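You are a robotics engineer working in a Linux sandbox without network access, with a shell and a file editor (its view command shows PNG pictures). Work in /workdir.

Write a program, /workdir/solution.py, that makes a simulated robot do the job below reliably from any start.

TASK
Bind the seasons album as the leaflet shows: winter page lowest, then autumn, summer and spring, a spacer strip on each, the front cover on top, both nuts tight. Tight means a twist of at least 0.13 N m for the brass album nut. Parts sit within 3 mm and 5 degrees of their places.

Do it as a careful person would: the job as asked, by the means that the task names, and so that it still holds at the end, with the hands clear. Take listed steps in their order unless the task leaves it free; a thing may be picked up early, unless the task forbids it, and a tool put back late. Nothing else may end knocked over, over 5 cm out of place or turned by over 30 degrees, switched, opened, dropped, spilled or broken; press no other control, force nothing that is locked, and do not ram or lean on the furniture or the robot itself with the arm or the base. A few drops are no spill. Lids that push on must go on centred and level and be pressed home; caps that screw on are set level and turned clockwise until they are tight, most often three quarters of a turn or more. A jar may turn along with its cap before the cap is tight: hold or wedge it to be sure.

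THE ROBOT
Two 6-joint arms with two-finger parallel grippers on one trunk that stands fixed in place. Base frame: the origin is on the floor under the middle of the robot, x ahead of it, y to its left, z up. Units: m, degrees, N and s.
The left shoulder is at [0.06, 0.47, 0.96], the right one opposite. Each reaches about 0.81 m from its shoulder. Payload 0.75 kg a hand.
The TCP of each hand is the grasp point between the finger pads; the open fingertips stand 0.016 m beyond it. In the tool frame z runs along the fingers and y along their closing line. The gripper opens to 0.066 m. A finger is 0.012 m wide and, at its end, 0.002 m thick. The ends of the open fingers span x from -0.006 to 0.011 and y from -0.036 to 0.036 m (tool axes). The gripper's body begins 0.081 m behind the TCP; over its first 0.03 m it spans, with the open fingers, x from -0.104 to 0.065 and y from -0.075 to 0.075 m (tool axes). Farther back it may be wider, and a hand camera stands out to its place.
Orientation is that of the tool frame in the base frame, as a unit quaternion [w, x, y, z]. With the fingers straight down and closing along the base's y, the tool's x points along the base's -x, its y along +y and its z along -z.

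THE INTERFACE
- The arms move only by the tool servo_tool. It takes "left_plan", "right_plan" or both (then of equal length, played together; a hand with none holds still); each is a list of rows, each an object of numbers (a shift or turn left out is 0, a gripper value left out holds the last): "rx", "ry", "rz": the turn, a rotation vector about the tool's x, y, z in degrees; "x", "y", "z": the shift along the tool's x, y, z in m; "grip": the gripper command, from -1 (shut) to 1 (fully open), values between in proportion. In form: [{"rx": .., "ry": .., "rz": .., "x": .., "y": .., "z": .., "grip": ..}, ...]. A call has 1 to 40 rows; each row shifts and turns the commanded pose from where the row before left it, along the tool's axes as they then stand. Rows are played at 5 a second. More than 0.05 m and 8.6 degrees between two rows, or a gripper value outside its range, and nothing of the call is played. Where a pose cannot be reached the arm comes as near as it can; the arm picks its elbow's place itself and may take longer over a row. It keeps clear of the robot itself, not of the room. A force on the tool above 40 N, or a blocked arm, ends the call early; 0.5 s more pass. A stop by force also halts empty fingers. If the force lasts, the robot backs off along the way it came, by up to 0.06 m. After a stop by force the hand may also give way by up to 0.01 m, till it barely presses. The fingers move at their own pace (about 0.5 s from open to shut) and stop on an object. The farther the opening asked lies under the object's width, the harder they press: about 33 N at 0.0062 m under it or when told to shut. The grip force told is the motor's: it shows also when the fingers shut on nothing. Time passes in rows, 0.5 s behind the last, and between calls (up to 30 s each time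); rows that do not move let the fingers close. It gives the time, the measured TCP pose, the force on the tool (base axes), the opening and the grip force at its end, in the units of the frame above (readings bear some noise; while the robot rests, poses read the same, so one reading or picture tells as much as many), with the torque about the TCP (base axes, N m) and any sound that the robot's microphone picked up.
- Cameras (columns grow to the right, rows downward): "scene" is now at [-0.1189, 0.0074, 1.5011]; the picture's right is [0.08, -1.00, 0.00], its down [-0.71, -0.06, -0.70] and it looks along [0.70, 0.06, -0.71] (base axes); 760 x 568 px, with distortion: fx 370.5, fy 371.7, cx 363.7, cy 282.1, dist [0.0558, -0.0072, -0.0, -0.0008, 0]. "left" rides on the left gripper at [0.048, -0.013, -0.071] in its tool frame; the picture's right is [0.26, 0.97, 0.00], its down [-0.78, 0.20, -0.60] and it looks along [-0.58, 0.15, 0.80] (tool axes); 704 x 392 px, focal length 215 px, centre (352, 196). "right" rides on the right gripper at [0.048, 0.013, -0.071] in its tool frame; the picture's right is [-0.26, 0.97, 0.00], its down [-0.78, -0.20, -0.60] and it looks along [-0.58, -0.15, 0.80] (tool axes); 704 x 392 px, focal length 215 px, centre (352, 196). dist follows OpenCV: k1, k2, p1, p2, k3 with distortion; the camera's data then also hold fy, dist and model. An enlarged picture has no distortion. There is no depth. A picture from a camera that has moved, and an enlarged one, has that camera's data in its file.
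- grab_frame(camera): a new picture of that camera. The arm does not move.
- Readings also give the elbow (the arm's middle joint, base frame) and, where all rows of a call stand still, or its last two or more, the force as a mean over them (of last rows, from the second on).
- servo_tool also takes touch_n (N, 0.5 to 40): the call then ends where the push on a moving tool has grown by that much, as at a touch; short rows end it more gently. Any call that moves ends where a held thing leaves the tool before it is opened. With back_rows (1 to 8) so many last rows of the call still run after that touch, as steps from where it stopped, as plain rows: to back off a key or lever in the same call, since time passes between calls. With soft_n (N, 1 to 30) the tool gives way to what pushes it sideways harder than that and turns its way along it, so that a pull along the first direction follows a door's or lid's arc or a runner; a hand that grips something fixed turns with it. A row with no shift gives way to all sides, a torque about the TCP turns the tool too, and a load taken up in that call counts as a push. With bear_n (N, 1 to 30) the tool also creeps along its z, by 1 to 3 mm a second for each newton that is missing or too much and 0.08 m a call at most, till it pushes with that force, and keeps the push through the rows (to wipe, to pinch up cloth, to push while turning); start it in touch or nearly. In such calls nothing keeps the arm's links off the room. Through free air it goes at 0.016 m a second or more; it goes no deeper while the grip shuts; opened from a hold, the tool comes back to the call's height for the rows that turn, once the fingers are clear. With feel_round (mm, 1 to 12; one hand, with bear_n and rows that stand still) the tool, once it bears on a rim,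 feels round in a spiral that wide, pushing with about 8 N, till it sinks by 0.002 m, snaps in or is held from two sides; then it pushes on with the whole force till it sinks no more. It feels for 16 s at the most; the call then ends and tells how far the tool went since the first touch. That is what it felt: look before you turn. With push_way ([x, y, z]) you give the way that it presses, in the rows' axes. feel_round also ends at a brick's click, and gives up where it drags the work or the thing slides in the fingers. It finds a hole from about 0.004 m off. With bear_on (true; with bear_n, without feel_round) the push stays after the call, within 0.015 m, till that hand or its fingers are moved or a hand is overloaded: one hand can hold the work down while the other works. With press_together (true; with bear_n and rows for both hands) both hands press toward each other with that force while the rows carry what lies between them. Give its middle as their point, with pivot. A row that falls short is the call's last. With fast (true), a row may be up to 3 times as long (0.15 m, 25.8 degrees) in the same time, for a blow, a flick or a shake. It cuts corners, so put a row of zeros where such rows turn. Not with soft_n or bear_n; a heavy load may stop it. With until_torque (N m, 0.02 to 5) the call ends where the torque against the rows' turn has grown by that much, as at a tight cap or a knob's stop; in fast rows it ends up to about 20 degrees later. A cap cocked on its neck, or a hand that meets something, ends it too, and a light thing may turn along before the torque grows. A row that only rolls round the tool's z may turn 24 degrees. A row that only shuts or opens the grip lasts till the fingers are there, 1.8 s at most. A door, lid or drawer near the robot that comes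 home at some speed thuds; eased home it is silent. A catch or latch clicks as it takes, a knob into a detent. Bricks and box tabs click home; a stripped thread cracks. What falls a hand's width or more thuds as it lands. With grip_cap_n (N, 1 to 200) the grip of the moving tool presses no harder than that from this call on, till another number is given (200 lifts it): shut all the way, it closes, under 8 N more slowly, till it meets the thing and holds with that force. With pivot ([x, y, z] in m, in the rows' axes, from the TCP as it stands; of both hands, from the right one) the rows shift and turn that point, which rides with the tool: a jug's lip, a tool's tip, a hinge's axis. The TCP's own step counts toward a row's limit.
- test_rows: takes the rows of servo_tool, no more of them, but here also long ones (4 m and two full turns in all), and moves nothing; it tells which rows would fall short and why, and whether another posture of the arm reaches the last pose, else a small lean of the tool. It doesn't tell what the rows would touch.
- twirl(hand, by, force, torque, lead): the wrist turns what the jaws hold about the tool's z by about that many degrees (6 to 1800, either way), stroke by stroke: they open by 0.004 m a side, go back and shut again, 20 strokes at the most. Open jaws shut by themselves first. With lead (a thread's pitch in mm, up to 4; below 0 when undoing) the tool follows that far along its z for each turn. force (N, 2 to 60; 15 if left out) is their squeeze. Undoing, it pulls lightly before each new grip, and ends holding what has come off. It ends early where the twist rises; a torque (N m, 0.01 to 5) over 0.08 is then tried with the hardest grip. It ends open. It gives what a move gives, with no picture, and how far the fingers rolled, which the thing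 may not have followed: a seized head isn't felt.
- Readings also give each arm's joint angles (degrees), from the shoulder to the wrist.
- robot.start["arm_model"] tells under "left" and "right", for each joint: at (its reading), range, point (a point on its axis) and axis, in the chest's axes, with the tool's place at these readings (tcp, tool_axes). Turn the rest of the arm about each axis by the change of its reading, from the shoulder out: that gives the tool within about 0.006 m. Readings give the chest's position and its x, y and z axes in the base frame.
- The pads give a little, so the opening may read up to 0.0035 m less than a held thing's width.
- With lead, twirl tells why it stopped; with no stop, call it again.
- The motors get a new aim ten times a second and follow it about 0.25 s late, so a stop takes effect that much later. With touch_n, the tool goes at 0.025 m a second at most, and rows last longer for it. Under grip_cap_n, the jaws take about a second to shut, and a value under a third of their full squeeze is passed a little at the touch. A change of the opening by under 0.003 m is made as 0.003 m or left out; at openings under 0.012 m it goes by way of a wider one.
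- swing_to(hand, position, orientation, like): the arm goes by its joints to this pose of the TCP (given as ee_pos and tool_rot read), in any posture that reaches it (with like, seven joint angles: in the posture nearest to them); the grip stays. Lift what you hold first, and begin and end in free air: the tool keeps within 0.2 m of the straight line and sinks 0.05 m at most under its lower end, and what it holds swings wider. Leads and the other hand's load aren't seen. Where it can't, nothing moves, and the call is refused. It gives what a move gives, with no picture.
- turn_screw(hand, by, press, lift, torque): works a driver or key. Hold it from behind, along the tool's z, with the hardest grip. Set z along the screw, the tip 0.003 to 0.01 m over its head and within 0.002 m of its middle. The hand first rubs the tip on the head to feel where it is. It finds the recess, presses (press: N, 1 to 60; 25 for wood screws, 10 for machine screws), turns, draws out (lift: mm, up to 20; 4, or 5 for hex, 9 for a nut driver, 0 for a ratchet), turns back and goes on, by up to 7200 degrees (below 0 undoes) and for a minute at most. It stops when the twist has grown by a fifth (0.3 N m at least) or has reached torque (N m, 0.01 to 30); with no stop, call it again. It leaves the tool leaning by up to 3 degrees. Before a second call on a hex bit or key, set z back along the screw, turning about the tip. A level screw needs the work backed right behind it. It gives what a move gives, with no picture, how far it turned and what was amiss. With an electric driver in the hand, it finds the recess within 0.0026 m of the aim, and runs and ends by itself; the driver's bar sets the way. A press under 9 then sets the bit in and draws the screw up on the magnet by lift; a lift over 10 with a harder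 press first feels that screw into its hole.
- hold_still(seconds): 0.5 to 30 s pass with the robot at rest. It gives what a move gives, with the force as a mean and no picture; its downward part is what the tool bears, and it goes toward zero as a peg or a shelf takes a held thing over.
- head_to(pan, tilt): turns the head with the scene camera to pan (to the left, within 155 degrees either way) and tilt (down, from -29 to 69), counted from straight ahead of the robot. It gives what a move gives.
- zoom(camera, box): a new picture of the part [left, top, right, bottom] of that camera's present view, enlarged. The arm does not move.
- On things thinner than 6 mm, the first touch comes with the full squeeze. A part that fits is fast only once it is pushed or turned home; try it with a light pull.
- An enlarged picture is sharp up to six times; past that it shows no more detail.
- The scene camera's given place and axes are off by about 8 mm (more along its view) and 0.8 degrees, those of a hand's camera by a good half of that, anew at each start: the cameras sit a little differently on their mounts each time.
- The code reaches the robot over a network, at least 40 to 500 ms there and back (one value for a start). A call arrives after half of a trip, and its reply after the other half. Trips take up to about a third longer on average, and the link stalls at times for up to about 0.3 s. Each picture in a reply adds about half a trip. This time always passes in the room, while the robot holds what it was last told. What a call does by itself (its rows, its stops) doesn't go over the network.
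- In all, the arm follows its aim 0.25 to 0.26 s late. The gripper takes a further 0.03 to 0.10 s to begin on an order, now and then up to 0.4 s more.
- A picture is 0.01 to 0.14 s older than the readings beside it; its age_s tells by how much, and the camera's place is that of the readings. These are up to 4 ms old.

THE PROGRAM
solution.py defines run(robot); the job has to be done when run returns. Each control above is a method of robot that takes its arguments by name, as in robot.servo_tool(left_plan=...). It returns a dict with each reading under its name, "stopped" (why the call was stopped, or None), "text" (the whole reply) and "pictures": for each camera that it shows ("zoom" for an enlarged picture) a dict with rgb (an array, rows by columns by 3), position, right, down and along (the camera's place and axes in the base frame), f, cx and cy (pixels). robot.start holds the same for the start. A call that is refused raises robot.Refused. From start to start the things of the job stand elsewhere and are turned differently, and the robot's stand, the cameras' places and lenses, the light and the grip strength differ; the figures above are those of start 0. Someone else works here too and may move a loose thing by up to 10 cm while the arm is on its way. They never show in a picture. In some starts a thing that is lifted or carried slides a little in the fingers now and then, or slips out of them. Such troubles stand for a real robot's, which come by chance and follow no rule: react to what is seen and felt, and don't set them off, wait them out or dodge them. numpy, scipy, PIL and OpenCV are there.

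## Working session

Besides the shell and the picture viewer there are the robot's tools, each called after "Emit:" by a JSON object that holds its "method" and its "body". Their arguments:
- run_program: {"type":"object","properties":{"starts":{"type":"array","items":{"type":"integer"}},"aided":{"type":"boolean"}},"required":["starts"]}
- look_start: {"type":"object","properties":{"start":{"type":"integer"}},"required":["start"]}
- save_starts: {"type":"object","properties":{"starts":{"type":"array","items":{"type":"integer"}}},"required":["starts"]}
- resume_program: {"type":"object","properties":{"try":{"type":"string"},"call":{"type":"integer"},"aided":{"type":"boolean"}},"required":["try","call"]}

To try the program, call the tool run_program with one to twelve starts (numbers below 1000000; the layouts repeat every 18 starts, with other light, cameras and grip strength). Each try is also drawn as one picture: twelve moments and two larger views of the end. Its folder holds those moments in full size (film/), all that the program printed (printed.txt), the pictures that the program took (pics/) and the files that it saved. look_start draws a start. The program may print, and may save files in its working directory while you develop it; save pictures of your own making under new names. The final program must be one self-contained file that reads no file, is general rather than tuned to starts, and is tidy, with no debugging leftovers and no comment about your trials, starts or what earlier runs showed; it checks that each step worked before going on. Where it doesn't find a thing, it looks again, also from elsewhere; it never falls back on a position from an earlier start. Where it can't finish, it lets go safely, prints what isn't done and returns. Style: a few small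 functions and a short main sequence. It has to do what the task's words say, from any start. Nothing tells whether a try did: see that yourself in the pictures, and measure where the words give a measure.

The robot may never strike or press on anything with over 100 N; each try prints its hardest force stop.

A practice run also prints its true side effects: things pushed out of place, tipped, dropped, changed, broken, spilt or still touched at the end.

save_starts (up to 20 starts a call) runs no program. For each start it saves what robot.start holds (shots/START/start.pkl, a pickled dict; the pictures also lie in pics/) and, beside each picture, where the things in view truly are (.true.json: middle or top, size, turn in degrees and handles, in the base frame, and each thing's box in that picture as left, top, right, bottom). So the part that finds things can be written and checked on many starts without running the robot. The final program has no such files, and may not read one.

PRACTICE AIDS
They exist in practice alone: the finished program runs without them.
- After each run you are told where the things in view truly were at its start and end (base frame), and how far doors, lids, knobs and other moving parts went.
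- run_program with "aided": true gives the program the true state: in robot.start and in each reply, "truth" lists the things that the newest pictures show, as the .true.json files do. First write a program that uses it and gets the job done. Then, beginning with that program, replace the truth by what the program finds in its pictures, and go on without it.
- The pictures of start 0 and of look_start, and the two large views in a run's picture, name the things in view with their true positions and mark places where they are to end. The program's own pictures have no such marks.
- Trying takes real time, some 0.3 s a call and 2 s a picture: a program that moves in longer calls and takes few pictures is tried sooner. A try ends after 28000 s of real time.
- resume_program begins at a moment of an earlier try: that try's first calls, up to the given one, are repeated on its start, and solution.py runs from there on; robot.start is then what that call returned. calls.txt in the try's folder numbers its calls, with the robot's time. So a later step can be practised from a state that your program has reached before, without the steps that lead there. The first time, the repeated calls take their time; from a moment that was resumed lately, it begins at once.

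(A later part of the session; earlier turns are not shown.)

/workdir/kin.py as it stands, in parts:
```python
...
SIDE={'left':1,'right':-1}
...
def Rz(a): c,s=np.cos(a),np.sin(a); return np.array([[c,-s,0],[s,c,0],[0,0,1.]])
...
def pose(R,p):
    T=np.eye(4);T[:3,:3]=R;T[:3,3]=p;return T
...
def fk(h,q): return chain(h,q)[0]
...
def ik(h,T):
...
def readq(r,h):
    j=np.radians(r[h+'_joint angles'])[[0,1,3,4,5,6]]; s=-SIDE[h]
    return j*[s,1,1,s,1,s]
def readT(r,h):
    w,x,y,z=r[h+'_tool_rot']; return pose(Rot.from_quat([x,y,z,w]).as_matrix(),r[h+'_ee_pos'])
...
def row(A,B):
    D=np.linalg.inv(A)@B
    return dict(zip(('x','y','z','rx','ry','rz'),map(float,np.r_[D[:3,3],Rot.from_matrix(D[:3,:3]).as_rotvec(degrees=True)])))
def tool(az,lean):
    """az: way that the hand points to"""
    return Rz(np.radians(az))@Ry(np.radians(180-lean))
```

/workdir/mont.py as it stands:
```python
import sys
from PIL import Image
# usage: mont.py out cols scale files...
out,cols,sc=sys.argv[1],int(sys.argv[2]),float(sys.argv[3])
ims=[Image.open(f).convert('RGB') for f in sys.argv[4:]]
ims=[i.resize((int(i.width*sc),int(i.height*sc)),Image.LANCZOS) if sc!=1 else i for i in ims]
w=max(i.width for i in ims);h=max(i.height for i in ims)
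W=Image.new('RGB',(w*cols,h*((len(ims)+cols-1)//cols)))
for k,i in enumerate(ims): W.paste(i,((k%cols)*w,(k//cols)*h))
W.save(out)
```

```bash
cd /workdir; cat > rect.py <<'EOF'
import json,numpy as np,cv2
from scipy.spatial.transform import Rotation as Rot
def load(f):
    p={k:(np.array(v) if isinstance(v,list) else v) for k,v in json.load(open(f+'.json')).items()}
    p['rgb']=cv2.imread(f+'.png')[...,::-1].copy(); return p
def camT(p):
    T=np.eye(4);T[:3,:3]=np.c_[p['right'],p['down'],p['along']];T[:3,3]=p['position'];return T
if __name__=='__main__':
  C={'003_start2/pics/004':([(155,151),(684,133),(632,446),(72,466)],.13,.09,.009),
   '003_start2/pics/005':([(154,169),(640,152),(627,421),(116,438)],.13,.09,.009),
   '003_start2/pics/006':([(156,161),(661,152),(618,426),(96,444)],.13,.09,.009),
   '003_start2/pics/007':([(107,151),(617,134),(679,435),(141,454)],.13,.09,.009),
   '003_start2/pics/008':([(129,143),(669,124),(657,452),(82,472)],.136,.096,.010),
   '004_start2/pics/003':([(134,218),(633,198),(658,478),(130,500)],.136,.096,.062)}
  W=np.zeros((3*500,2*750,3),np.uint8);W2=W.copy()
  for k,(f,(c,a,b,h)) in enumerate(C.items()):
    p=load('runs/'+f+'_zoom');K=np.array([[p['f'],0,p['cx']],[0,p['f'],p['cy']],[0,0,1]])
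    X=np.array([[-a/2,b/2,0],[a/2,b/2,0],[a/2,-b/2,0],[-a/2,-b/2,0]])
    ok,rv,tv=cv2.solvePnP(X,np.array(c,float),K,None,flags=cv2.SOLVEPNP_IPPE)
    rv,tv=cv2.solvePnPRefineLM(X,np.array(c,float),K,None,rv,tv)
    T=np.eye(4);T[:3,:3]=cv2.Rodrigues(rv)[0];T[:3,3]=tv.ravel();Tw=camT(p)@T
    print(f,Tw[:3,3].round(4),Tw[:3,2].round(3))
    u,v=np.meshgrid((np.arange(750)-375)/5000,(250-np.arange(500))/5000)
    for im,z in ((W,0),(W2,h)):
      px=cv2.projectPoints(np.c_[u.ravel(),v.ravel(),np.full(u.size,z)],rv,tv,K,None)[0].reshape(500,750,2).astype('f4')
      o=cv2.remap(p['rgb'],px[...,0],px[...,1],cv2.INTER_CUBIC)
      for g in range(25,750,50): o[::4,g]=(0,255,255)
      for g in range(0,500,50): o[g,::4]=(0,255,255)
      im[k//2*500:k//2*500+500,k%2*750:k%2*750+750]=o
  cv2.imwrite('v/a.png',W[...,::-1]);cv2.imwrite('v/b.png',W2[...,::-1])
EOF
python3 rect.py
```

```text
003_start2/pics/004 [0.3443 0.3345 0.7579] [ 0.003 -0.003  1.   ]
003_start2/pics/005 [0.4552 0.1687 0.7608] [0.003 0.004 1.   ]
003_start2/pics/006 [0.4582 0.3357 0.7571] [-0.023 -0.031  0.999]
003_start2/pics/007 [ 0.3428 -0.171   0.7624] [0.004 0.003 1.   ]
003_start2/pics/008 [0.3451 0.1694 0.7584] [ 0.    -0.004  1.   ]
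004_start2/pics/003 [ 0.453  -0.0018  0.7584] [0.012 0.01  1.   ]
```

View /workdir/v/a.png

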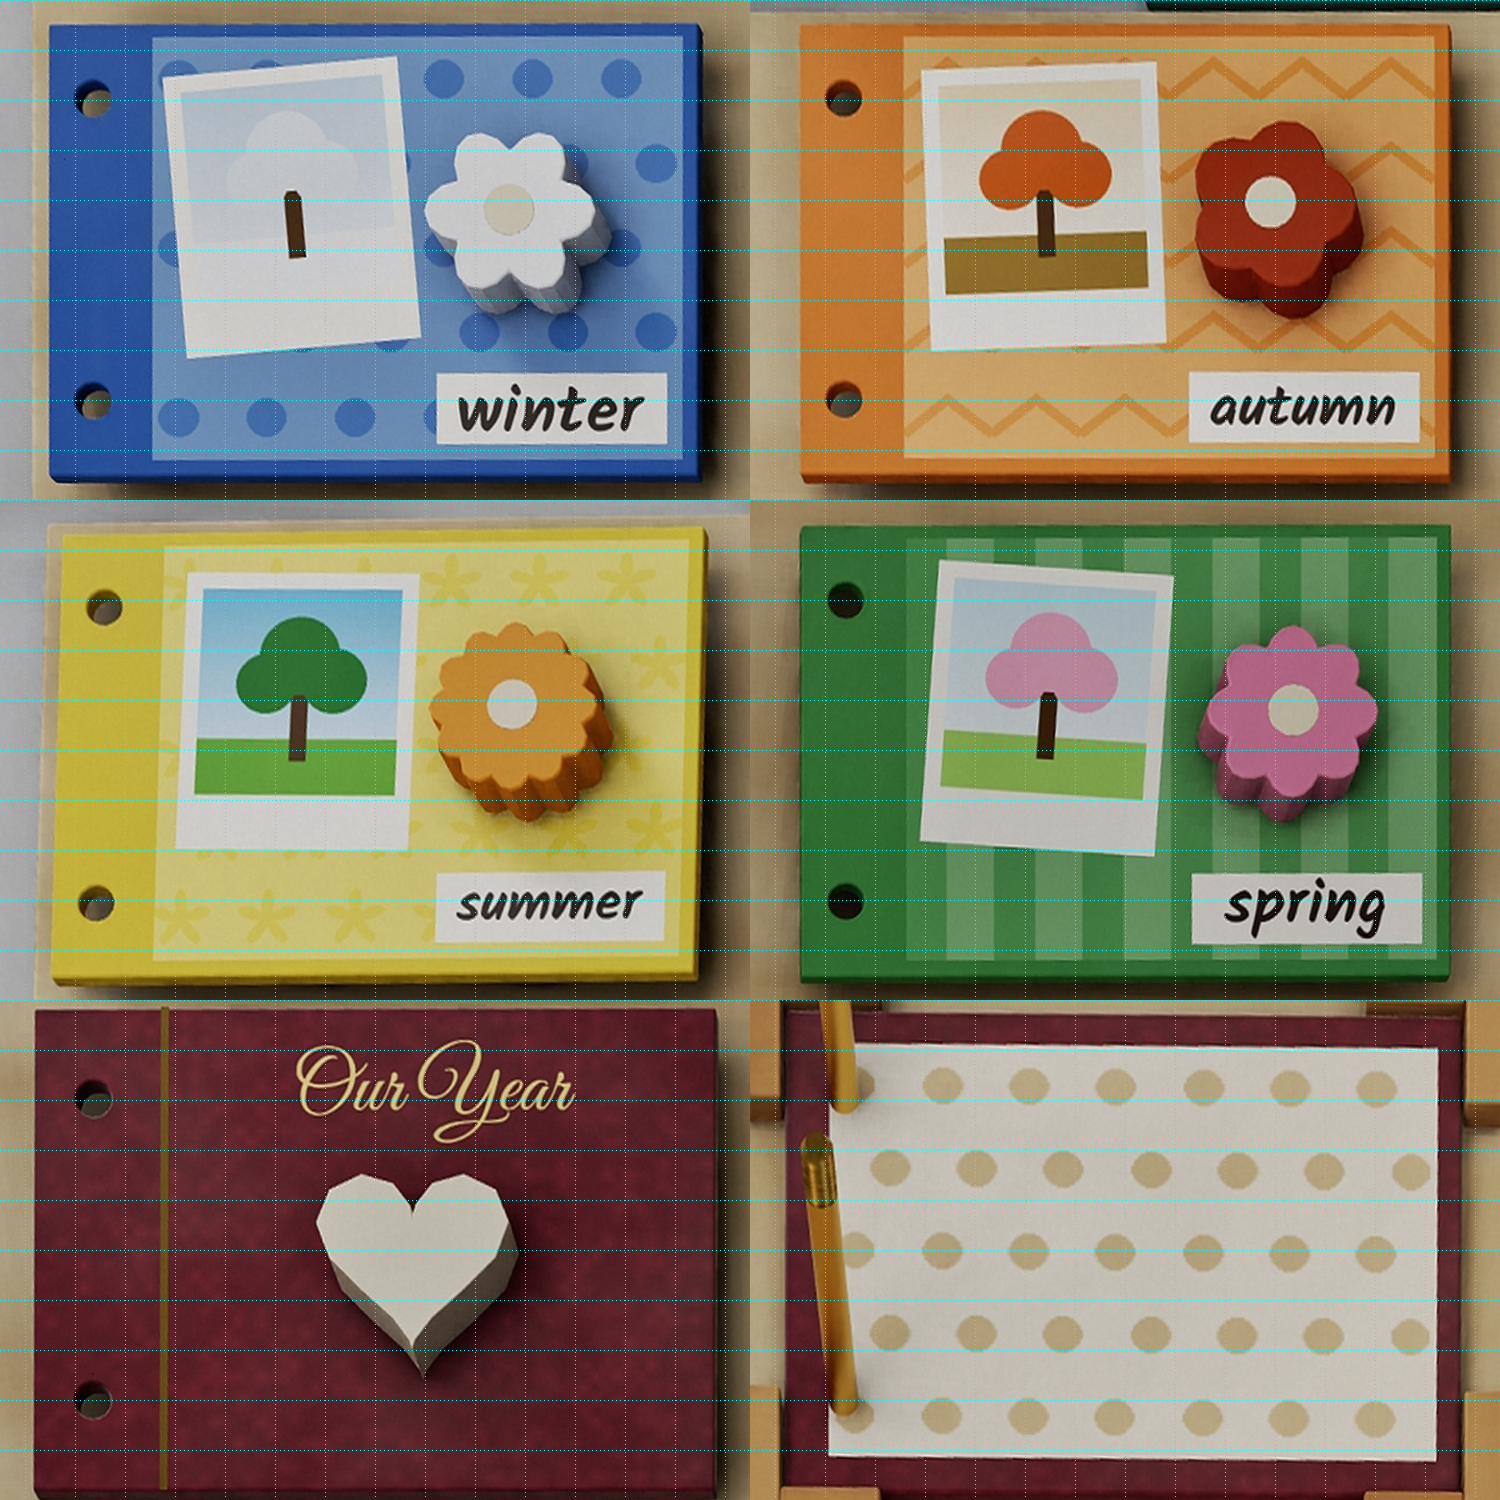

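View /workdir/v/b.png

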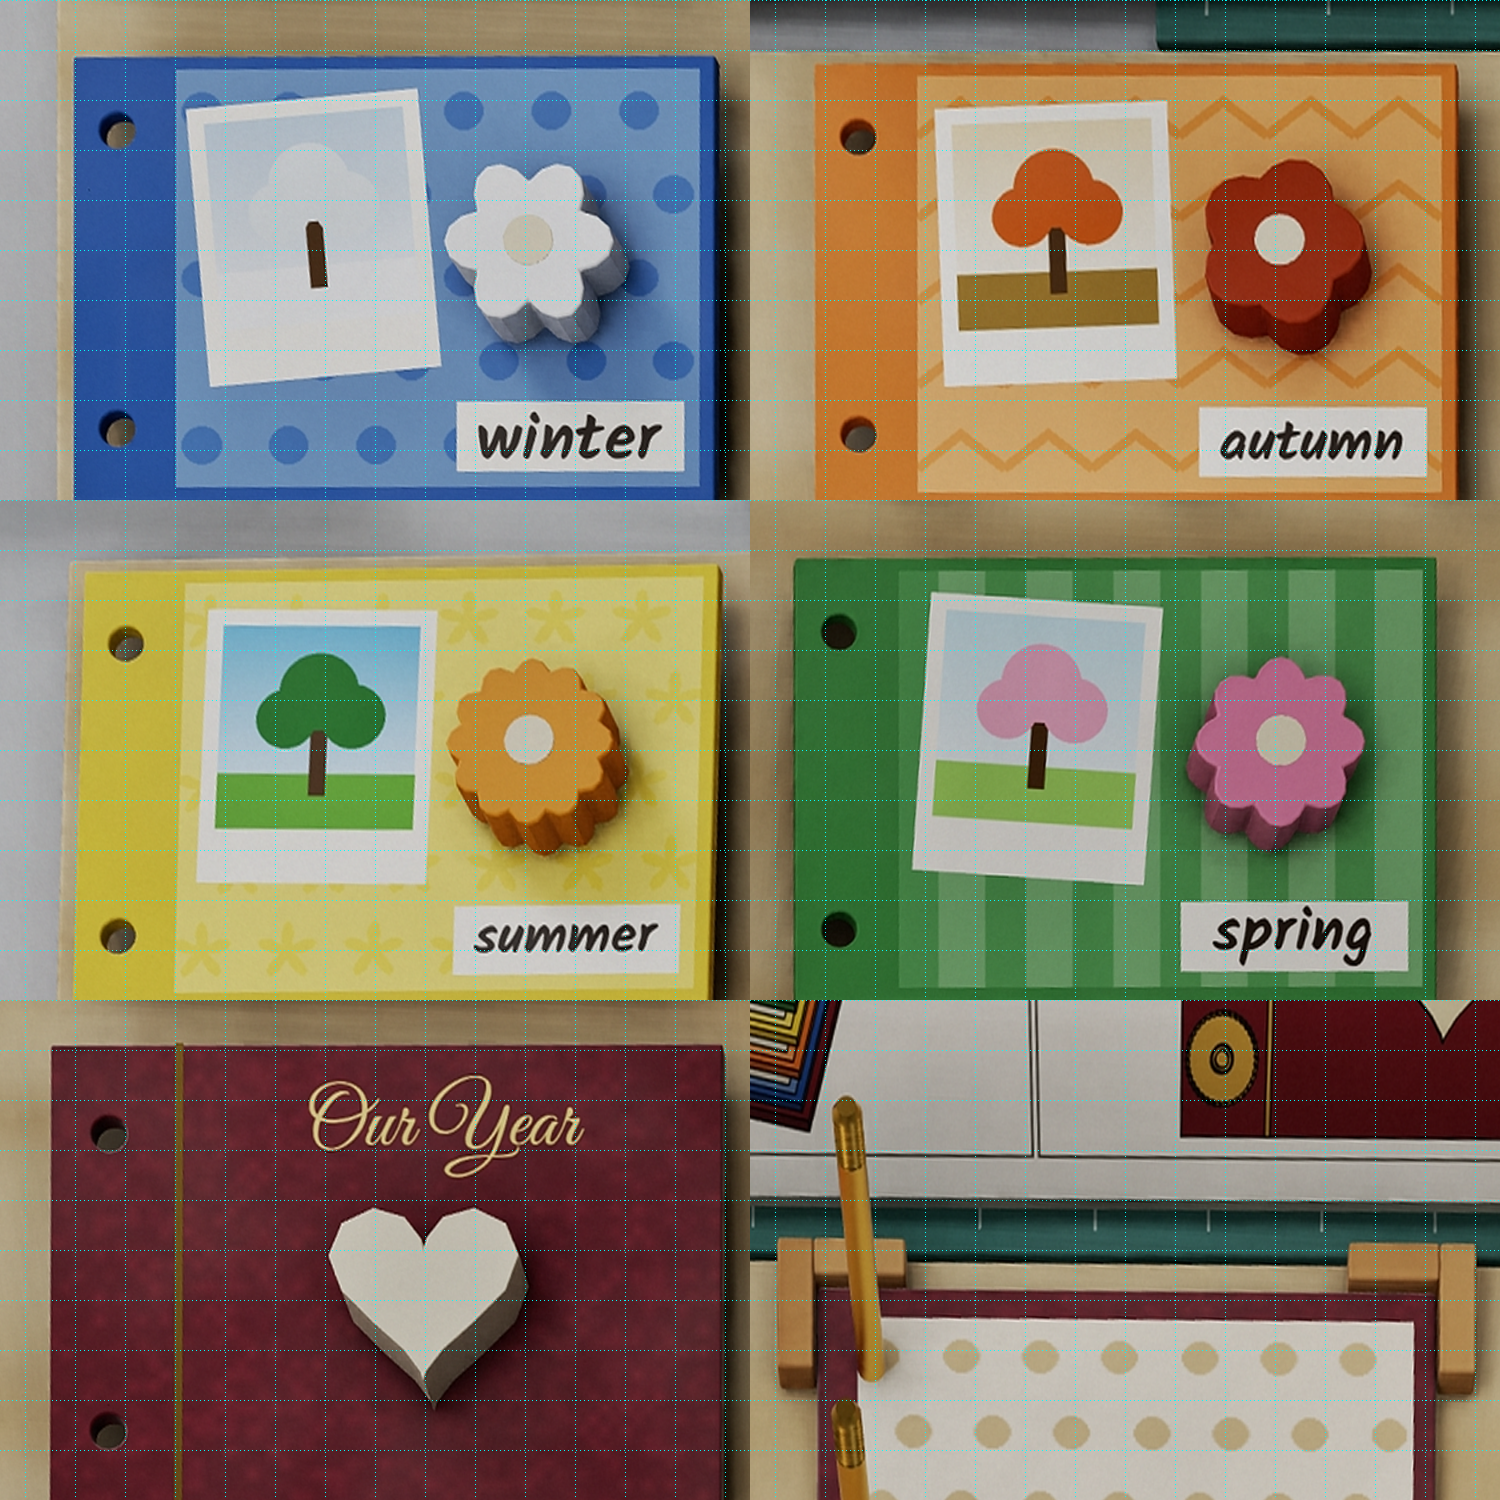

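```bash
cd /workdir; cat > body.py <<'EOF'
import pickle,time
np.set_printoptions(precision=2,suppress=True,linewidth=200)
def run(robot):
    log=[]
    tr={t['name']:np.array(t['centre']) for t in robot.start['truth']}
    b=tr['spring page']+[0.112,0.17,0]
    rng=np.random.default_rng(1)
    u={h:readq(robot.start,h) for h in SIDE}
    def go(T):
        plans={}
        n={h:ik(h,T[h]) if T[h].ndim==2 else T[h] for h in T}
        N=int(max(np.abs(n[h]-u[h]).max() for h in T)/np.radians(4))+2
        for h in T:
            P=[fk(h,u[h]+(n[h]-u[h])*s) for s in np.linspace(0,1,N+1)]
            plans[h+'_plan']=[row(a,c) for a,c in zip(P,P[1:])]+[{}];u[h]=n[h]
        r=robot.servo_tool(**plans)
        for h in T:
            p=robot.grab_frame(camera=h)['pictures'][h]
            log.append((h,u[h].copy(),{k:v for k,v in r.items() if k not in('pictures','text')},p))
    def pick(h):
        while True:
            c=b+([-0.12,0.24,0] if h=='left' else [-0.12,-0.17,0])
            T=pose(tool(rng.uniform(-60,60),rng.uniform(0,25)),[c[0]+rng.uniform(-.04,.1),c[1]+rng.uniform(-.08,.08),rng.uniform(.85,.92)])
            q=ik(h,T)
            if q is not None and q[1]<1.1 and q[2]>.7 and T[0,3]-.2*T[0,2]>.27: return T
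    for k in range(9):
        go({h:pick(h) for h in SIDE})
    u0={h:u[h].copy() for h in u}
    for s in (1,-1,1,-1):
        go({h:u0[h]+s*np.radians([1,-1.2,1,1.5,1.5,1.5]) for h in u})
    pickle.dump((robot.start['truth'],log),open('log.pkl','wb'))
EOF
cat kin.py body.py > solution.py
```

```text
(no output)
```

Emit:
{"method": "run_program", "body": {"starts": [1,8,3], "aided": true}}

```text
start 1: the program ran to its end; ended at 45 s after 39 calls; force stops 0; side effects: none; picture: runs/006_start1/film.png
truly, at the start (base frame, m): winter page middle [0.394, 0.335, 0.763], turned -90.0 degrees; spacer strip middle [0.506, -0.135, 0.753], turned -90.0 degrees; autumn page middle [0.506, 0.17, 0.763], turned -90.0 degrees; spacer strip middle [0.506, -0.19, 0.753], turned -90.0 degrees; summer page middle [0.506, 0.335, 0.763], turned -90.0 degrees; spacer strip middle [0.506, -0.245, 0.753], turned -90.0 degrees; spring page middle [0.394, -0.17, 0.763], turned -90.0 degrees; spacer strip middle [0.506, -0.3, 0.753], turned -90.0 degrees; album front cover middle [0.394, 0.17, 0.764], turned -90.0 degrees; brass album nut middle [0.404, -0.29, 0.754], turned -90.0 degrees; brass album nut middle [0.404, -0.35, 0.754], turned -90.0 degrees; ink pad middle [0.67, 0.42, 0.748], turned -90.0 degrees; album board middle [0.446, 0.0, 0.748], turned -90.0 degrees; album back cover middle [0.506, 0.0, 0.782], turned -90.0 degrees; note card middle [0.617, 0.57, 0.741], turned -90.0 degrees; album leaflet middle [0.674, 0.06, 0.876], turned -90.0 degrees
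truly, at the end (base frame, m): winter page middle [0.394, 0.335, 0.763], turned -90.0 degrees; spacer strip middle [0.506, -0.135, 0.753], turned -90.0 degrees; autumn page middle [0.506, 0.17, 0.763], turned -90.0 degrees; spacer strip middle [0.506, -0.19, 0.753], turned -90.0 degrees; summer page middle [0.506, 0.335, 0.763], turned -90.0 degrees; spacer strip middle [0.506, -0.245, 0.753], turned -90.0 degrees; spring page middle [0.394, -0.17, 0.763], turned -90.0 degrees; spacer strip middle [0.506, -0.3, 0.753], turned -90.0 degrees; album front cover middle [0.394, 0.17, 0.764], turned -90.0 degrees; brass album nut middle [0.404, -0.29, 0.754], turned -90.0 degrees; brass album nut middle [0.404, -0.35, 0.754], turned -90.0 degrees; album board middle [0.446, 0.0, 0.748], turned -90.0 degrees; album back cover middle [0.506, 0.0, 0.782], turned -90.0 degrees; album leaflet middle [0.674, 0.06, 0.876], turned -90.0 degrees; word stamp middle [0.62, -0.33, 0.777], turned -90.0 degrees; craft mat middle [0.67, 0.02, 0.741], turned -90.0 degrees

start 8: the program ran to its end; ended at 45 s after 39 calls; force stops 0; side effects: none; picture: runs/006_start8/film.png
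truly, at the start (base frame, m): winter page middle [0.344, 0.335, 0.763], turned -90.0 degrees; spacer strip middle [0.456, -0.135, 0.753], turned -90.0 degrees; autumn page middle [0.456, 0.17, 0.763], turned -90.0 degrees; spacer strip middle [0.456, -0.19, 0.753], turned -90.0 degrees; summer page middle [0.456, 0.335, 0.763], turned -90.0 degrees; spacer strip middle [0.456, -0.245, 0.753], turned -90.0 degrees; spring page middle [0.344, -0.17, 0.763], turned -90.0 degrees; spacer strip middle [0.456, -0.3, 0.753], turned -90.0 degrees; album front cover middle [0.344, 0.17, 0.764], turned -90.0 degrees; brass album nut middle [0.354, -0.29, 0.754], turned -90.0 degrees; brass album nut middle [0.354, -0.35, 0.754], turned -90.0 degrees; album board middle [0.396, 0.0, 0.748], turned -90.0 degrees; album back cover middle [0.456, 0.0, 0.782], turned -90.0 degrees; album leaflet middle [0.624, 0.06, 0.876], turned -90.0 degrees; word stamp middle [0.57, -0.23, 0.777], turned -90.0 degrees; craft mat middle [0.62, 0.02, 0.741], turned -90.0 degrees
truly, at the end (base frame, m): winter page middle [0.344, 0.335, 0.763], turned -90.0 degrees; spacer strip middle [0.456, -0.135, 0.753], turned -90.0 degrees; autumn page middle [0.456, 0.17, 0.763], turned -90.0 degrees; spacer strip middle [0.456, -0.19, 0.753], turned -90.0 degrees; summer page middle [0.456, 0.335, 0.763], turned -90.0 degrees; spacer strip middle [0.456, -0.245, 0.753], turned -90.0 degrees; spring page middle [0.344, -0.17, 0.763], turned -90.0 degrees; spacer strip middle [0.456, -0.3, 0.753], turned -90.0 degrees; album front cover middle [0.344, 0.17, 0.764], turned -90.0 degrees; brass album nut middle [0.354, -0.29, 0.754], turned -90.0 degrees; brass album nut middle [0.354, -0.35, 0.754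], turned -90.0 degrees; album board middle [0.396, 0.0, 0.748], turned -90.0 degrees; album back cover middle [0.456, 0.0, 0.782], turned -90.0 degrees; word stamp middle [0.57, -0.23, 0.777], turned -90.0 degrees; word stamp middle [0.57, -0.33, 0.777], turned -90.0 degrees; album leaflet middle [0.624, 0.06, 0.876], turned -90.0 degrees

start 3: the program ran to its end; ended at 47 s after 39 calls; force stops 0; side effects: none; picture: runs/006_start3/film.png
truly, at the start (base frame, m): winter page middle [0.394, 0.285, 0.763], turned -90.0 degrees; spacer strip middle [0.506, -0.185, 0.753], turned -90.0 degrees; autumn page middle [0.506, 0.12, 0.763], turned -90.0 degrees; spacer strip middle [0.506, -0.24, 0.753], turned -90.0 degrees; summer page middle [0.506, 0.285, 0.763], turned -90.0 degrees; spacer strip middle [0.506, -0.295, 0.753], turned -90.0 degrees; spring page middle [0.394, -0.22, 0.763], turned -90.0 degrees; spacer strip middle [0.506, -0.35, 0.753], turned -90.0 degrees; album front cover middle [0.394, 0.12, 0.764], turned -90.0 degrees; brass album nut middle [0.404, -0.34, 0.754], turned -90.0 degrees; brass album nut middle [0.404, -0.4, 0.754], turned -90.0 degrees; album board middle [0.446, -0.05, 0.748], turned -90.0 degrees; album back cover middle [0.506, -0.05, 0.782], turned -90.0 degrees; album leaflet middle [0.674, 0.01, 0.876], turned -90.0 degrees; ink pad middle [0.67, 0.37, 0.748], turned -90.0 degrees; word stamp middle [0.62, -0.28, 0.777], turned -90.0 degrees
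truly, at the end (base frame, m): winter page middle [0.394, 0.285, 0.763], turned -90.0 degrees; spacer strip middle [0.506, -0.185, 0.753], turned -90.0 degrees; autumn page middle [0.506, 0.12, 0.763], turned -90.0 degrees; spacer strip middle [0.506, -0.24, 0.753], turned -90.0 degrees; summer page middle [0.506, 0.285, 0.763], turned -90.0 degrees; spacer strip middle [0.506, -0.295, 0.753], turned -90.0 degrees; spring page middle [0.394, -0.22, 0.763], turned -90.0 degrees; spacer strip middle [0.506, -0.35, 0.753], turned -90.0 degrees; album front cover middle [0.394, 0.12, 0.764], turned -90.0 degrees; brass album nut middle [0.404, -0.34, 0.754], turned -90.0 degrees; brass album nut middle [0.404, -0.4, 0.754], turned -90.0 degrees; album board middle [0.446, -0.05, 0.748], turned -90.0 degrees; album back cover middle [0.506, -0.05, 0.782], turned -90.0 degrees; album leaflet middle [0.674, 0.01, 0.876], turned -90.0 degrees; word stamp middle [0.62, -0.28, 0.777], turned -90.0 degrees; word stamp middle [0.62, -0.38, 0.777], turned -90.0 degrees
```

```bash
cd /workdir; ls runs/006_start1/pics/*.png | head -8; python3 mont.py v/a.png 2 1 runs/006_start1/pics/00[23]*.png runs/006_start8/pics/00[56]*.png runs/006_start3/pics/00[89]*.png
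```

```text
runs/006_start1/pics/000_left.png
runs/006_start1/pics/000_right.png
runs/006_start1/pics/000_scene.png
runs/006_start1/pics/002_left.png
runs/006_start1/pics/003_right.png
runs/006_start1/pics/006_left.png
runs/006_start1/pics/007_right.png
runs/006_start1/pics/009_left.png
```

View /workdir/v/a.png

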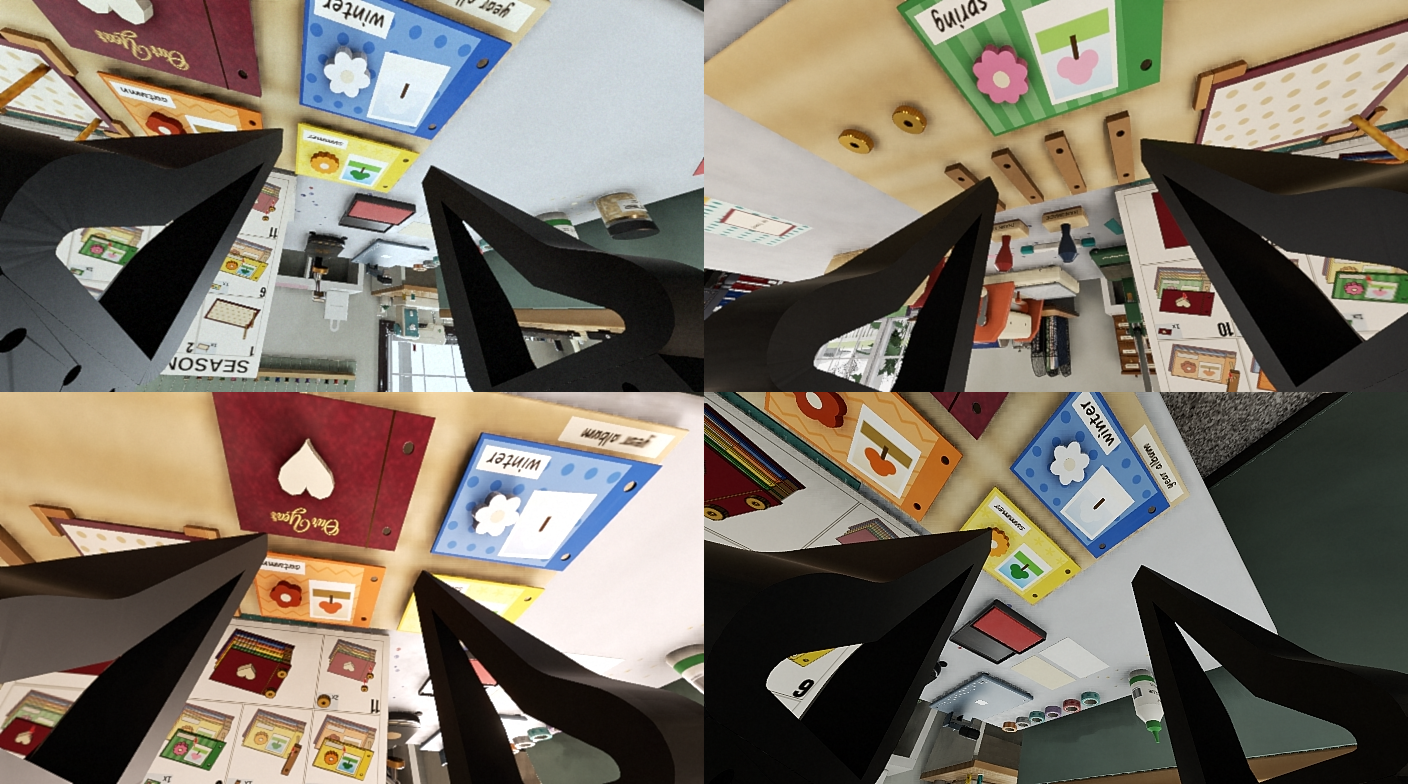

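```bash
cd /workdir; cat > vis.py <<'EOF'
import numpy as np, cv2
from scipy.spatial.transform import Rotation as Rot
from kin import *
inv=np.linalg.inv
def apply(T,X): return X@T[:3,:3].T+T[:3,3]
def unit(v): return v/(np.linalg.norm(v,axis=-1,keepdims=True)+1e-12)
def twist(d): return pose(Rot.from_rotvec(d[3:]).as_matrix(),d[:3])
def untwist(T): return np.r_[T[:3,3],Rot.from_matrix(T[:3,:3]).as_rotvec()]

class View:
    def __init__(s,p):
        s.p=p
        u,_,v=np.linalg.svd(np.c_[p['right'],p['down'],p['along']])
        s.T=pose(u@v,p['position']); s.f=p['f']
        s.lab=cv2.cvtColor(cv2.GaussianBlur(p['rgb'].astype('f4')/255,(0,0),.8),cv2.COLOR_RGB2Lab)
    def project(s,X):
        p=s.p;C=apply(inv(s.T),X);x=C[...,:2]/np.maximum(C[...,2:],1e-3)
        if 'dist' in p:
            k1,k2,p1,p2,k3=p['dist'];r=(x*x).sum(-1,keepdims=True)
            x=x*(1+k1*r+k2*r*r+k3*r**3)+2*x*(x@[p2,p1])[...,None]+r*[p2,p1]
        return x*[p['f'],p.get('fy',p['f'])]+[p['cx']-.5,p['cy']-.5]
    def at(s,uv):
        return cv2.remap(s.lab,uv.astype('f4'),None,cv2.INTER_LINEAR,borderValue=(np.nan,)*3)

def loop(corners,z,paint,step=4,out=False,low=None):
    """edge samples (point, tangent, way to paint, paint) round an anticlockwise polygon, mm"""
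    E=[]
    c=np.array(corners,float)
    for a,b in zip(c,np.roll(c,-1,0)):
        n=max(1,round(np.linalg.norm(b-a)/step));t=unit(b-a);i=np.array([-t[1],t[0]])*(-1 if out else 1)
        E+=[[*(a+(b-a)*(k+.5)/n),z,*t,0,*i,0,paint,low or 0] for k in range(n)]
    return E
def box(x,y,w,h,turn=0):
    return (np.array([[-w,-h,0],[w,-h,0],[w,h,0],[-w,h,0]])/2@Rz(np.radians(turn)).T)[:,:2]+[x,y]
def ring(x,y,r,n=14):
    a=np.arange(n)*2*np.pi/n; return np.c_[np.cos(a),np.sin(a)]*r/np.cos(np.pi/n)+[x,y]
def holes(x,z=0,r=3.6): return loop(ring(x,30,r),z,0,out=True)+loop(ring(x,-30,r),z,0,out=True)
def model(E):
    E=np.array(E,float);E[:,[0,1,2,10]]/=1000;return E
def page(turn):
    return model(loop(box(0,0,130,90),0,0,low=3)+holes(-56)+loop(box(8.6,0,106,84.6),0,0,6,out=True)+loop(box(35.3,-31.6,46,14),0,1)
      +loop(box(-16.2,8.5,47,56.2,turn),0,1)+loop(ring(31,2,5,10),9,1))
HEART=[(10,-25.6),(14,-18.5),(26.5,-7.5),(29.2,-1),(26.5,6),(19.5,8.4),(12.5,5.5),(10,1),(7.5,5.5),(.5,8.4),(-6.5,6),(-9.2,-1),(-6.5,-7.5),(6,-18.5)]
MODELS=dict(winter=page(5),autumn=page(2),summer=page(-1),spring=page(-4),
  cover=model(loop(box(0,0,136,96),0,0,low=4)+holes(-56)+loop(HEART,10,1)),
  strip=model(loop(box(0,0,18,90),0,0,3,low=9)+holes(0)),
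  back=model(loop(box(0,0,121.5,82),0,1)+loop(box(0,0,136,96),0,0,6)))

def outline(view,E,T):
    """points, image normals toward the paint"""
    E=E.copy();eye=apply(inv(T),view.T[:3,3])
    E[:,2]-=E[:,10]*(((eye-E[:,:3])*E[:,6:9]).sum(1)<0)
    uv=view.project(apply(T,E[:,:3]))
    t=unit(view.project(apply(T,E[:,:3]+1e-4*E[:,3:6]))-uv);n=t[:,::-1]*[1,-1]
    n*=np.sign(((view.project(apply(T,E[:,:3]+1e-4*E[:,6:9]))-uv)*n).sum(1))[:,None]
    return E,uv,n
SC=np.array([.7,1,1],'f4')
def peaks(view,E,uv,n,reach,K=4):
    s=np.arange(-reach-4,reach+5)
    I=view.at(uv[:,None]+s[:,None]*n[:,None])*SC
    g=np.nan_to_num(np.linalg.norm(I[:,2:]-I[:,:-2],axis=2))
    a,b,c=g[:,2:-4],g[:,3:-3],g[:,4:-2]
    top=(b>a)&(b>=c)
    off=s[4:-4]+.5*(a-c)/np.minimum(a-2*b+c,-1e-6)
    w=top*b*b/(b*b+16)
    inner=I[:,7:-1]
    for k in np.unique(E[:,9]):
        m=(E[:,9]==k)&np.isfinite(inner[:,reach,0])
        if m.any():
            d=(inner[m]-np.median(inner[m,reach],0))*[.6,1,1]
            w[m]*=np.nan_to_num(1/(1+(d*d).sum(2)/200))
    i=np.argsort(-w*np.exp(-.5*(s[4:-4]/reach)**2),1)[:,:K]
    return np.take_along_axis(off,i,1),np.take_along_axis(w,i,1)
def fit(view,M,T,reach=8,sd=(.02,.02,.02,.1,.1,.1)):
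    T0=T;P=np.diag(1/np.square(sd))
    for reach in (reach,max(4,reach//2),3):
        E,uv,n=outline(view,M,T)
        off,w=peaks(view,E,uv,n,reach)
        J=np.stack([((view.project(apply(T@twist(1e-5*e),E[:,:3]))-uv)*n).sum(1)/1e-5 for e in np.eye(6)],1)
        d=np.zeros(6);d0=untwist(inv(T0)@T)
        for sg in np.geomspace(reach*.6,max(.7,reach*.2),8):
            p=w*np.exp(-.5*((off-(J@d)[:,None])/sg)**2)
            m=p.sum(1);y=(p*off).sum(1)/(m+1e-9);W=m/(m+.15)
            H=J.T@(J*W[:,None])/max(sg,1)**2
            d=np.linalg.solve(H+P,J.T@(W*y)/max(sg,1)**2-P@d0)
        T=T@twist(d)
    return T,np.minimum(p.max(1),1),inv(H+P)
def draw(view,M,T,im=None,k=2,w=None):
    if im is None: im=cv2.resize(view.p['rgb'][...,::-1],None,fx=k,fy=k,interpolation=cv2.INTER_CUBIC)
    E,uv,n=outline(view,M,T)
    for i,(u,v) in enumerate((uv+.5)*k-.5):
        if abs(u)+abs(v)<1e4: cv2.circle(im,(int(u*16),int(v*16)),20,(0,255,0) if w is None or w[i]>.2 else (0,0,255),-1,cv2.LINE_AA,4)
    return im
EOF
cat > an2.py <<'EOF'
import pickle,sys
from vis import *
from scipy.optimize import least_squares
np.set_printoptions(precision=2,suppress=True,linewidth=200)
def world(truth):
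    tr={t['name']:np.array(t['centre']) for t in truth}
    b=tr['spring page']+[0.112,0.17,0]; E=[]
    L=[('winter',-.112,.335,.760),('autumn',0,.17,.760),('summer',0,.335,.760),('spring',-.112,-.17,.760),('cover',-.112,.17,.761),('back',0,0,.753)]+[('strip',0,-.135-.055*k,.758) for k in range(4)]
    for k,(n,x,y,z) in enumerate(L):
        T=pose(Rz(-np.pi/2),[b[0]+x,b[1]+y,z]);M=MODELS[n].copy()
        M[:,:3]=apply(T,M[:,:3]);M[:,3:6]=M[:,3:6]@T[:3,:3].T;M[:,6:9]=M[:,6:9]@T[:3,:3].T;M[:,9]+=2*k;E.append(M)
    return np.vstack(E)
def camfit(v,W):
    C=v.T.copy();M=W.copy()
    Ci=inv(C);M[:,:3]=apply(Ci,M[:,:3]);
    best=None
    E,uv,n=outline(v,W,np.eye(4))
    res=[]
    keep=(uv>-30).all(1)&(uv<[734,330]).all(1)&(M[:,2]>.03)
    W=W[keep]
    Wc=W.copy();Wc[:,:3]-=C[:3,3]
    # coarse: rotation about the camera
    for a in range(-6,7,1):
      for b in range(-6,7,1):
        for c in (-3,0,3):
          T=pose(C[:3,:3]@Rot.from_rotvec(np.array([a,b,c])*[1,1,1],degrees=True).as_matrix()@C[:3,:3].T,C[:3,3])
          E,uv,n=outline(v,Wc[::3],T)
          d=np.nan_to_num(np.linalg.norm((v.at((uv+2.5*n)[None])-v.at((uv-2.5*n)[None]))[0]*[.3,1,1],axis=1))
          res.append(((d/(d+10)).sum(),T))
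    res.sort(key=lambda r:-r[0])
    out=[fit(v,Wc,T,10) for _,T in res[:8]]
    T,w,cov=max(out,key=lambda o:o[1].sum())
    Tw=T@pose(np.eye(3),-C[:3,3])
    return inv(Tw)@C,w,cov,draw(v,Wc,T,w=w,k=1)
if __name__=='__main__':
  for s in sys.argv[1:]:
    truth,log=pickle.load(open(f'runs/006_start{s}/log.pkl','rb'));W=world(truth);out=[];ims=[]
    for h,u,r,p in log:
        v=View(p);C,w,cov,im=camfit(v,W);ims.append(im)
        out.append((h,u,r,v.T,C,w.sum(),cov))
    for h0 in SIDE:
      for h,u,r,C0,C,ws,cov in out:
        if h==h0: print(h,np.degrees(readq(r,h)).round(0),(C[:3,3]-C0[:3,3])*1000,np.degrees(untwist(inv(readT(r,h))@C@inv(C0)@readT(r,h))[3:]),round(ws),np.sqrt(np.diag(cov))[:3]*1000)
    pickle.dump(out,open(f'cal{s}.pkl','wb'))
    cv2.imwrite('v/a.png',np.vstack([np.hstack(ims[i:i+2]) for i in (0,2,4)]))
EOF
time python3 an2.py 1
```

```text
left [-35.   0. 133.  29.  31. -59.] [ 5.38 -3.82  1.03] [-1.03 -0.79  0.91] 436 [0.19 0.21 0.24]
left [-35.  11. 116.  17.  49. -76.] [ 6.56 -1.32 -0.06] [-1.04 -1.99  0.31] 431 [0.28 0.23 0.26]
left [-27.   9. 108.   7.  60. -60.] [ 7.17 -0.96 -1.21] [-1.78 -1.78 -0.17] 399 [0.56 0.44 0.32]
left [-27.  16. 102.   2.  60. -30.] [ 6.66 -3.25 -1.27] [-2.59 -0.59 -0.22] 444 [0.38 0.24 0.19]
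left [-44.  17.  99.  23.  55. -72.] [ 7.72 -3.88  0.22] [-1.28 -1.94  0.18] 462 [0.35 0.28 0.25]
left [-40.   8. 123.  26.  42. -80.] [ 6.34 -1.89  0.79] [-0.71 -1.72  0.62] 428 [0.2  0.2  0.26]
left [-28.  17.  96.   0.  66.  -1.] [ 6.32 -4.22 -0.39] [-2.59  0.91 -0.45] 400 [0.41 0.17 0.17]
left [-29.  22.  94.  -2.  53.  13.] [ 4.3  -5.67  0.87] [-2.01  1.44  0.11] 445 [0.33 0.12 0.18]
left [-37.  26.  83.   6.  68. -58.] [ 7.64 -3.5  -1.97] [-2.15 -1.9  -0.57] 509 [0.41 0.29 0.19]
left [-36.  26.  84.   7.  69. -58.] [ 7.34 -3.34 -1.98] [-2.16 -1.97 -0.61] 506 [0.39 0.29 0.19]
left [-38.  27.  82.   5.  67. -60.] [ 7.82 -3.14 -2.12] [-2.08 -1.84 -0.55] 494 [0.41 0.28 0.2 ]
left [-36.  26.  83.   7.  69. -57.] [ 7.6  -3.46 -1.76] [-2.18 -1.93 -0.61] 507 [0.4  0.29 0.19]
left [-38.  27.  82.   4.  67. -60.] [ 7.69 -3.14 -2.32] [-2.09 -1.86 -0.53] 497 [0.41 0.28 0.2 ]
right [ 50.  23. 101. -24.  47.  74.] [  5.18 -14.03  -3.76] [ 2.09  1.78 -4.14] 401 [0.22 0.18 0.26]
right [ 38.  21. 101.  -2.  56.  44.] [  2.15 -11.88  -1.9 ] [ 0.59  2.75 -4.14] 381 [0.31 0.3  0.25]
right [ 38.   8. 110.  -3.  50.  13.] [  7.89 -11.44  -1.95] [-0.69  3.08 -4.19] 483 [0.37 0.17 0.34]
right [ 39.  28.  90.   0.  61. -11.] [ 10.88 -10.57  -0.65] [-2.    2.63 -4.41] 556 [0.22 0.09 0.14]
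right [35. 19. 96. -8. 56. 37.] [  5.3  -12.57  -1.69] [ 0.3   3.39 -4.24] 382 [0.57 0.27 0.36]
right [ 49.  46.  55. -21.  83. 102.] [ -1.04 -10.08  -4.09] [ 2.69  0.81 -4.75] 384 [0.42 0.29 0.31]
right [45. 34. 68. -5. 76. 72.] [  0.65 -11.34  -2.35] [ 1.84  2.24 -4.65] 446 [0.51 0.28 0.26]
right [ 46.  45.  49. -16.  89. 104.] [-2.48 -9.   -3.78] [ 2.58  0.79 -4.88] 394 [0.63 0.44 0.46]
right [ 51.  24.  98. -22.  66. 114.] [-0.74 -9.77 -3.92] [ 2.73  0.08 -4.32] 318 [0.33 0.32 0.35]
right [ 52.  23.  98. -21.  67. 115.] [-0.73 -9.77 -3.76] [ 2.77  0.06 -4.37] 310 [0.33 0.34 0.4 ]
right [ 51.  24.  97. -23.  64. 113.] [ -0.14 -10.17  -4.26] [ 2.81  0.13 -4.32] 328 [0.36 0.33 0.35]
right [ 52.  22.  98. -20.  68. 115.] [-0.77 -9.72 -3.64] [ 2.77  0.07 -4.38] 314 [0.34 0.35 0.4 ]
right [ 51.  24.  97. -23.  64. 113.] [-0.06 -9.97 -4.34] [ 2.79  0.15 -4.32] 333 [0.36 0.33 0.34]
real	0m7.099s
user	0m6.773s
sys	0m0.196s
```

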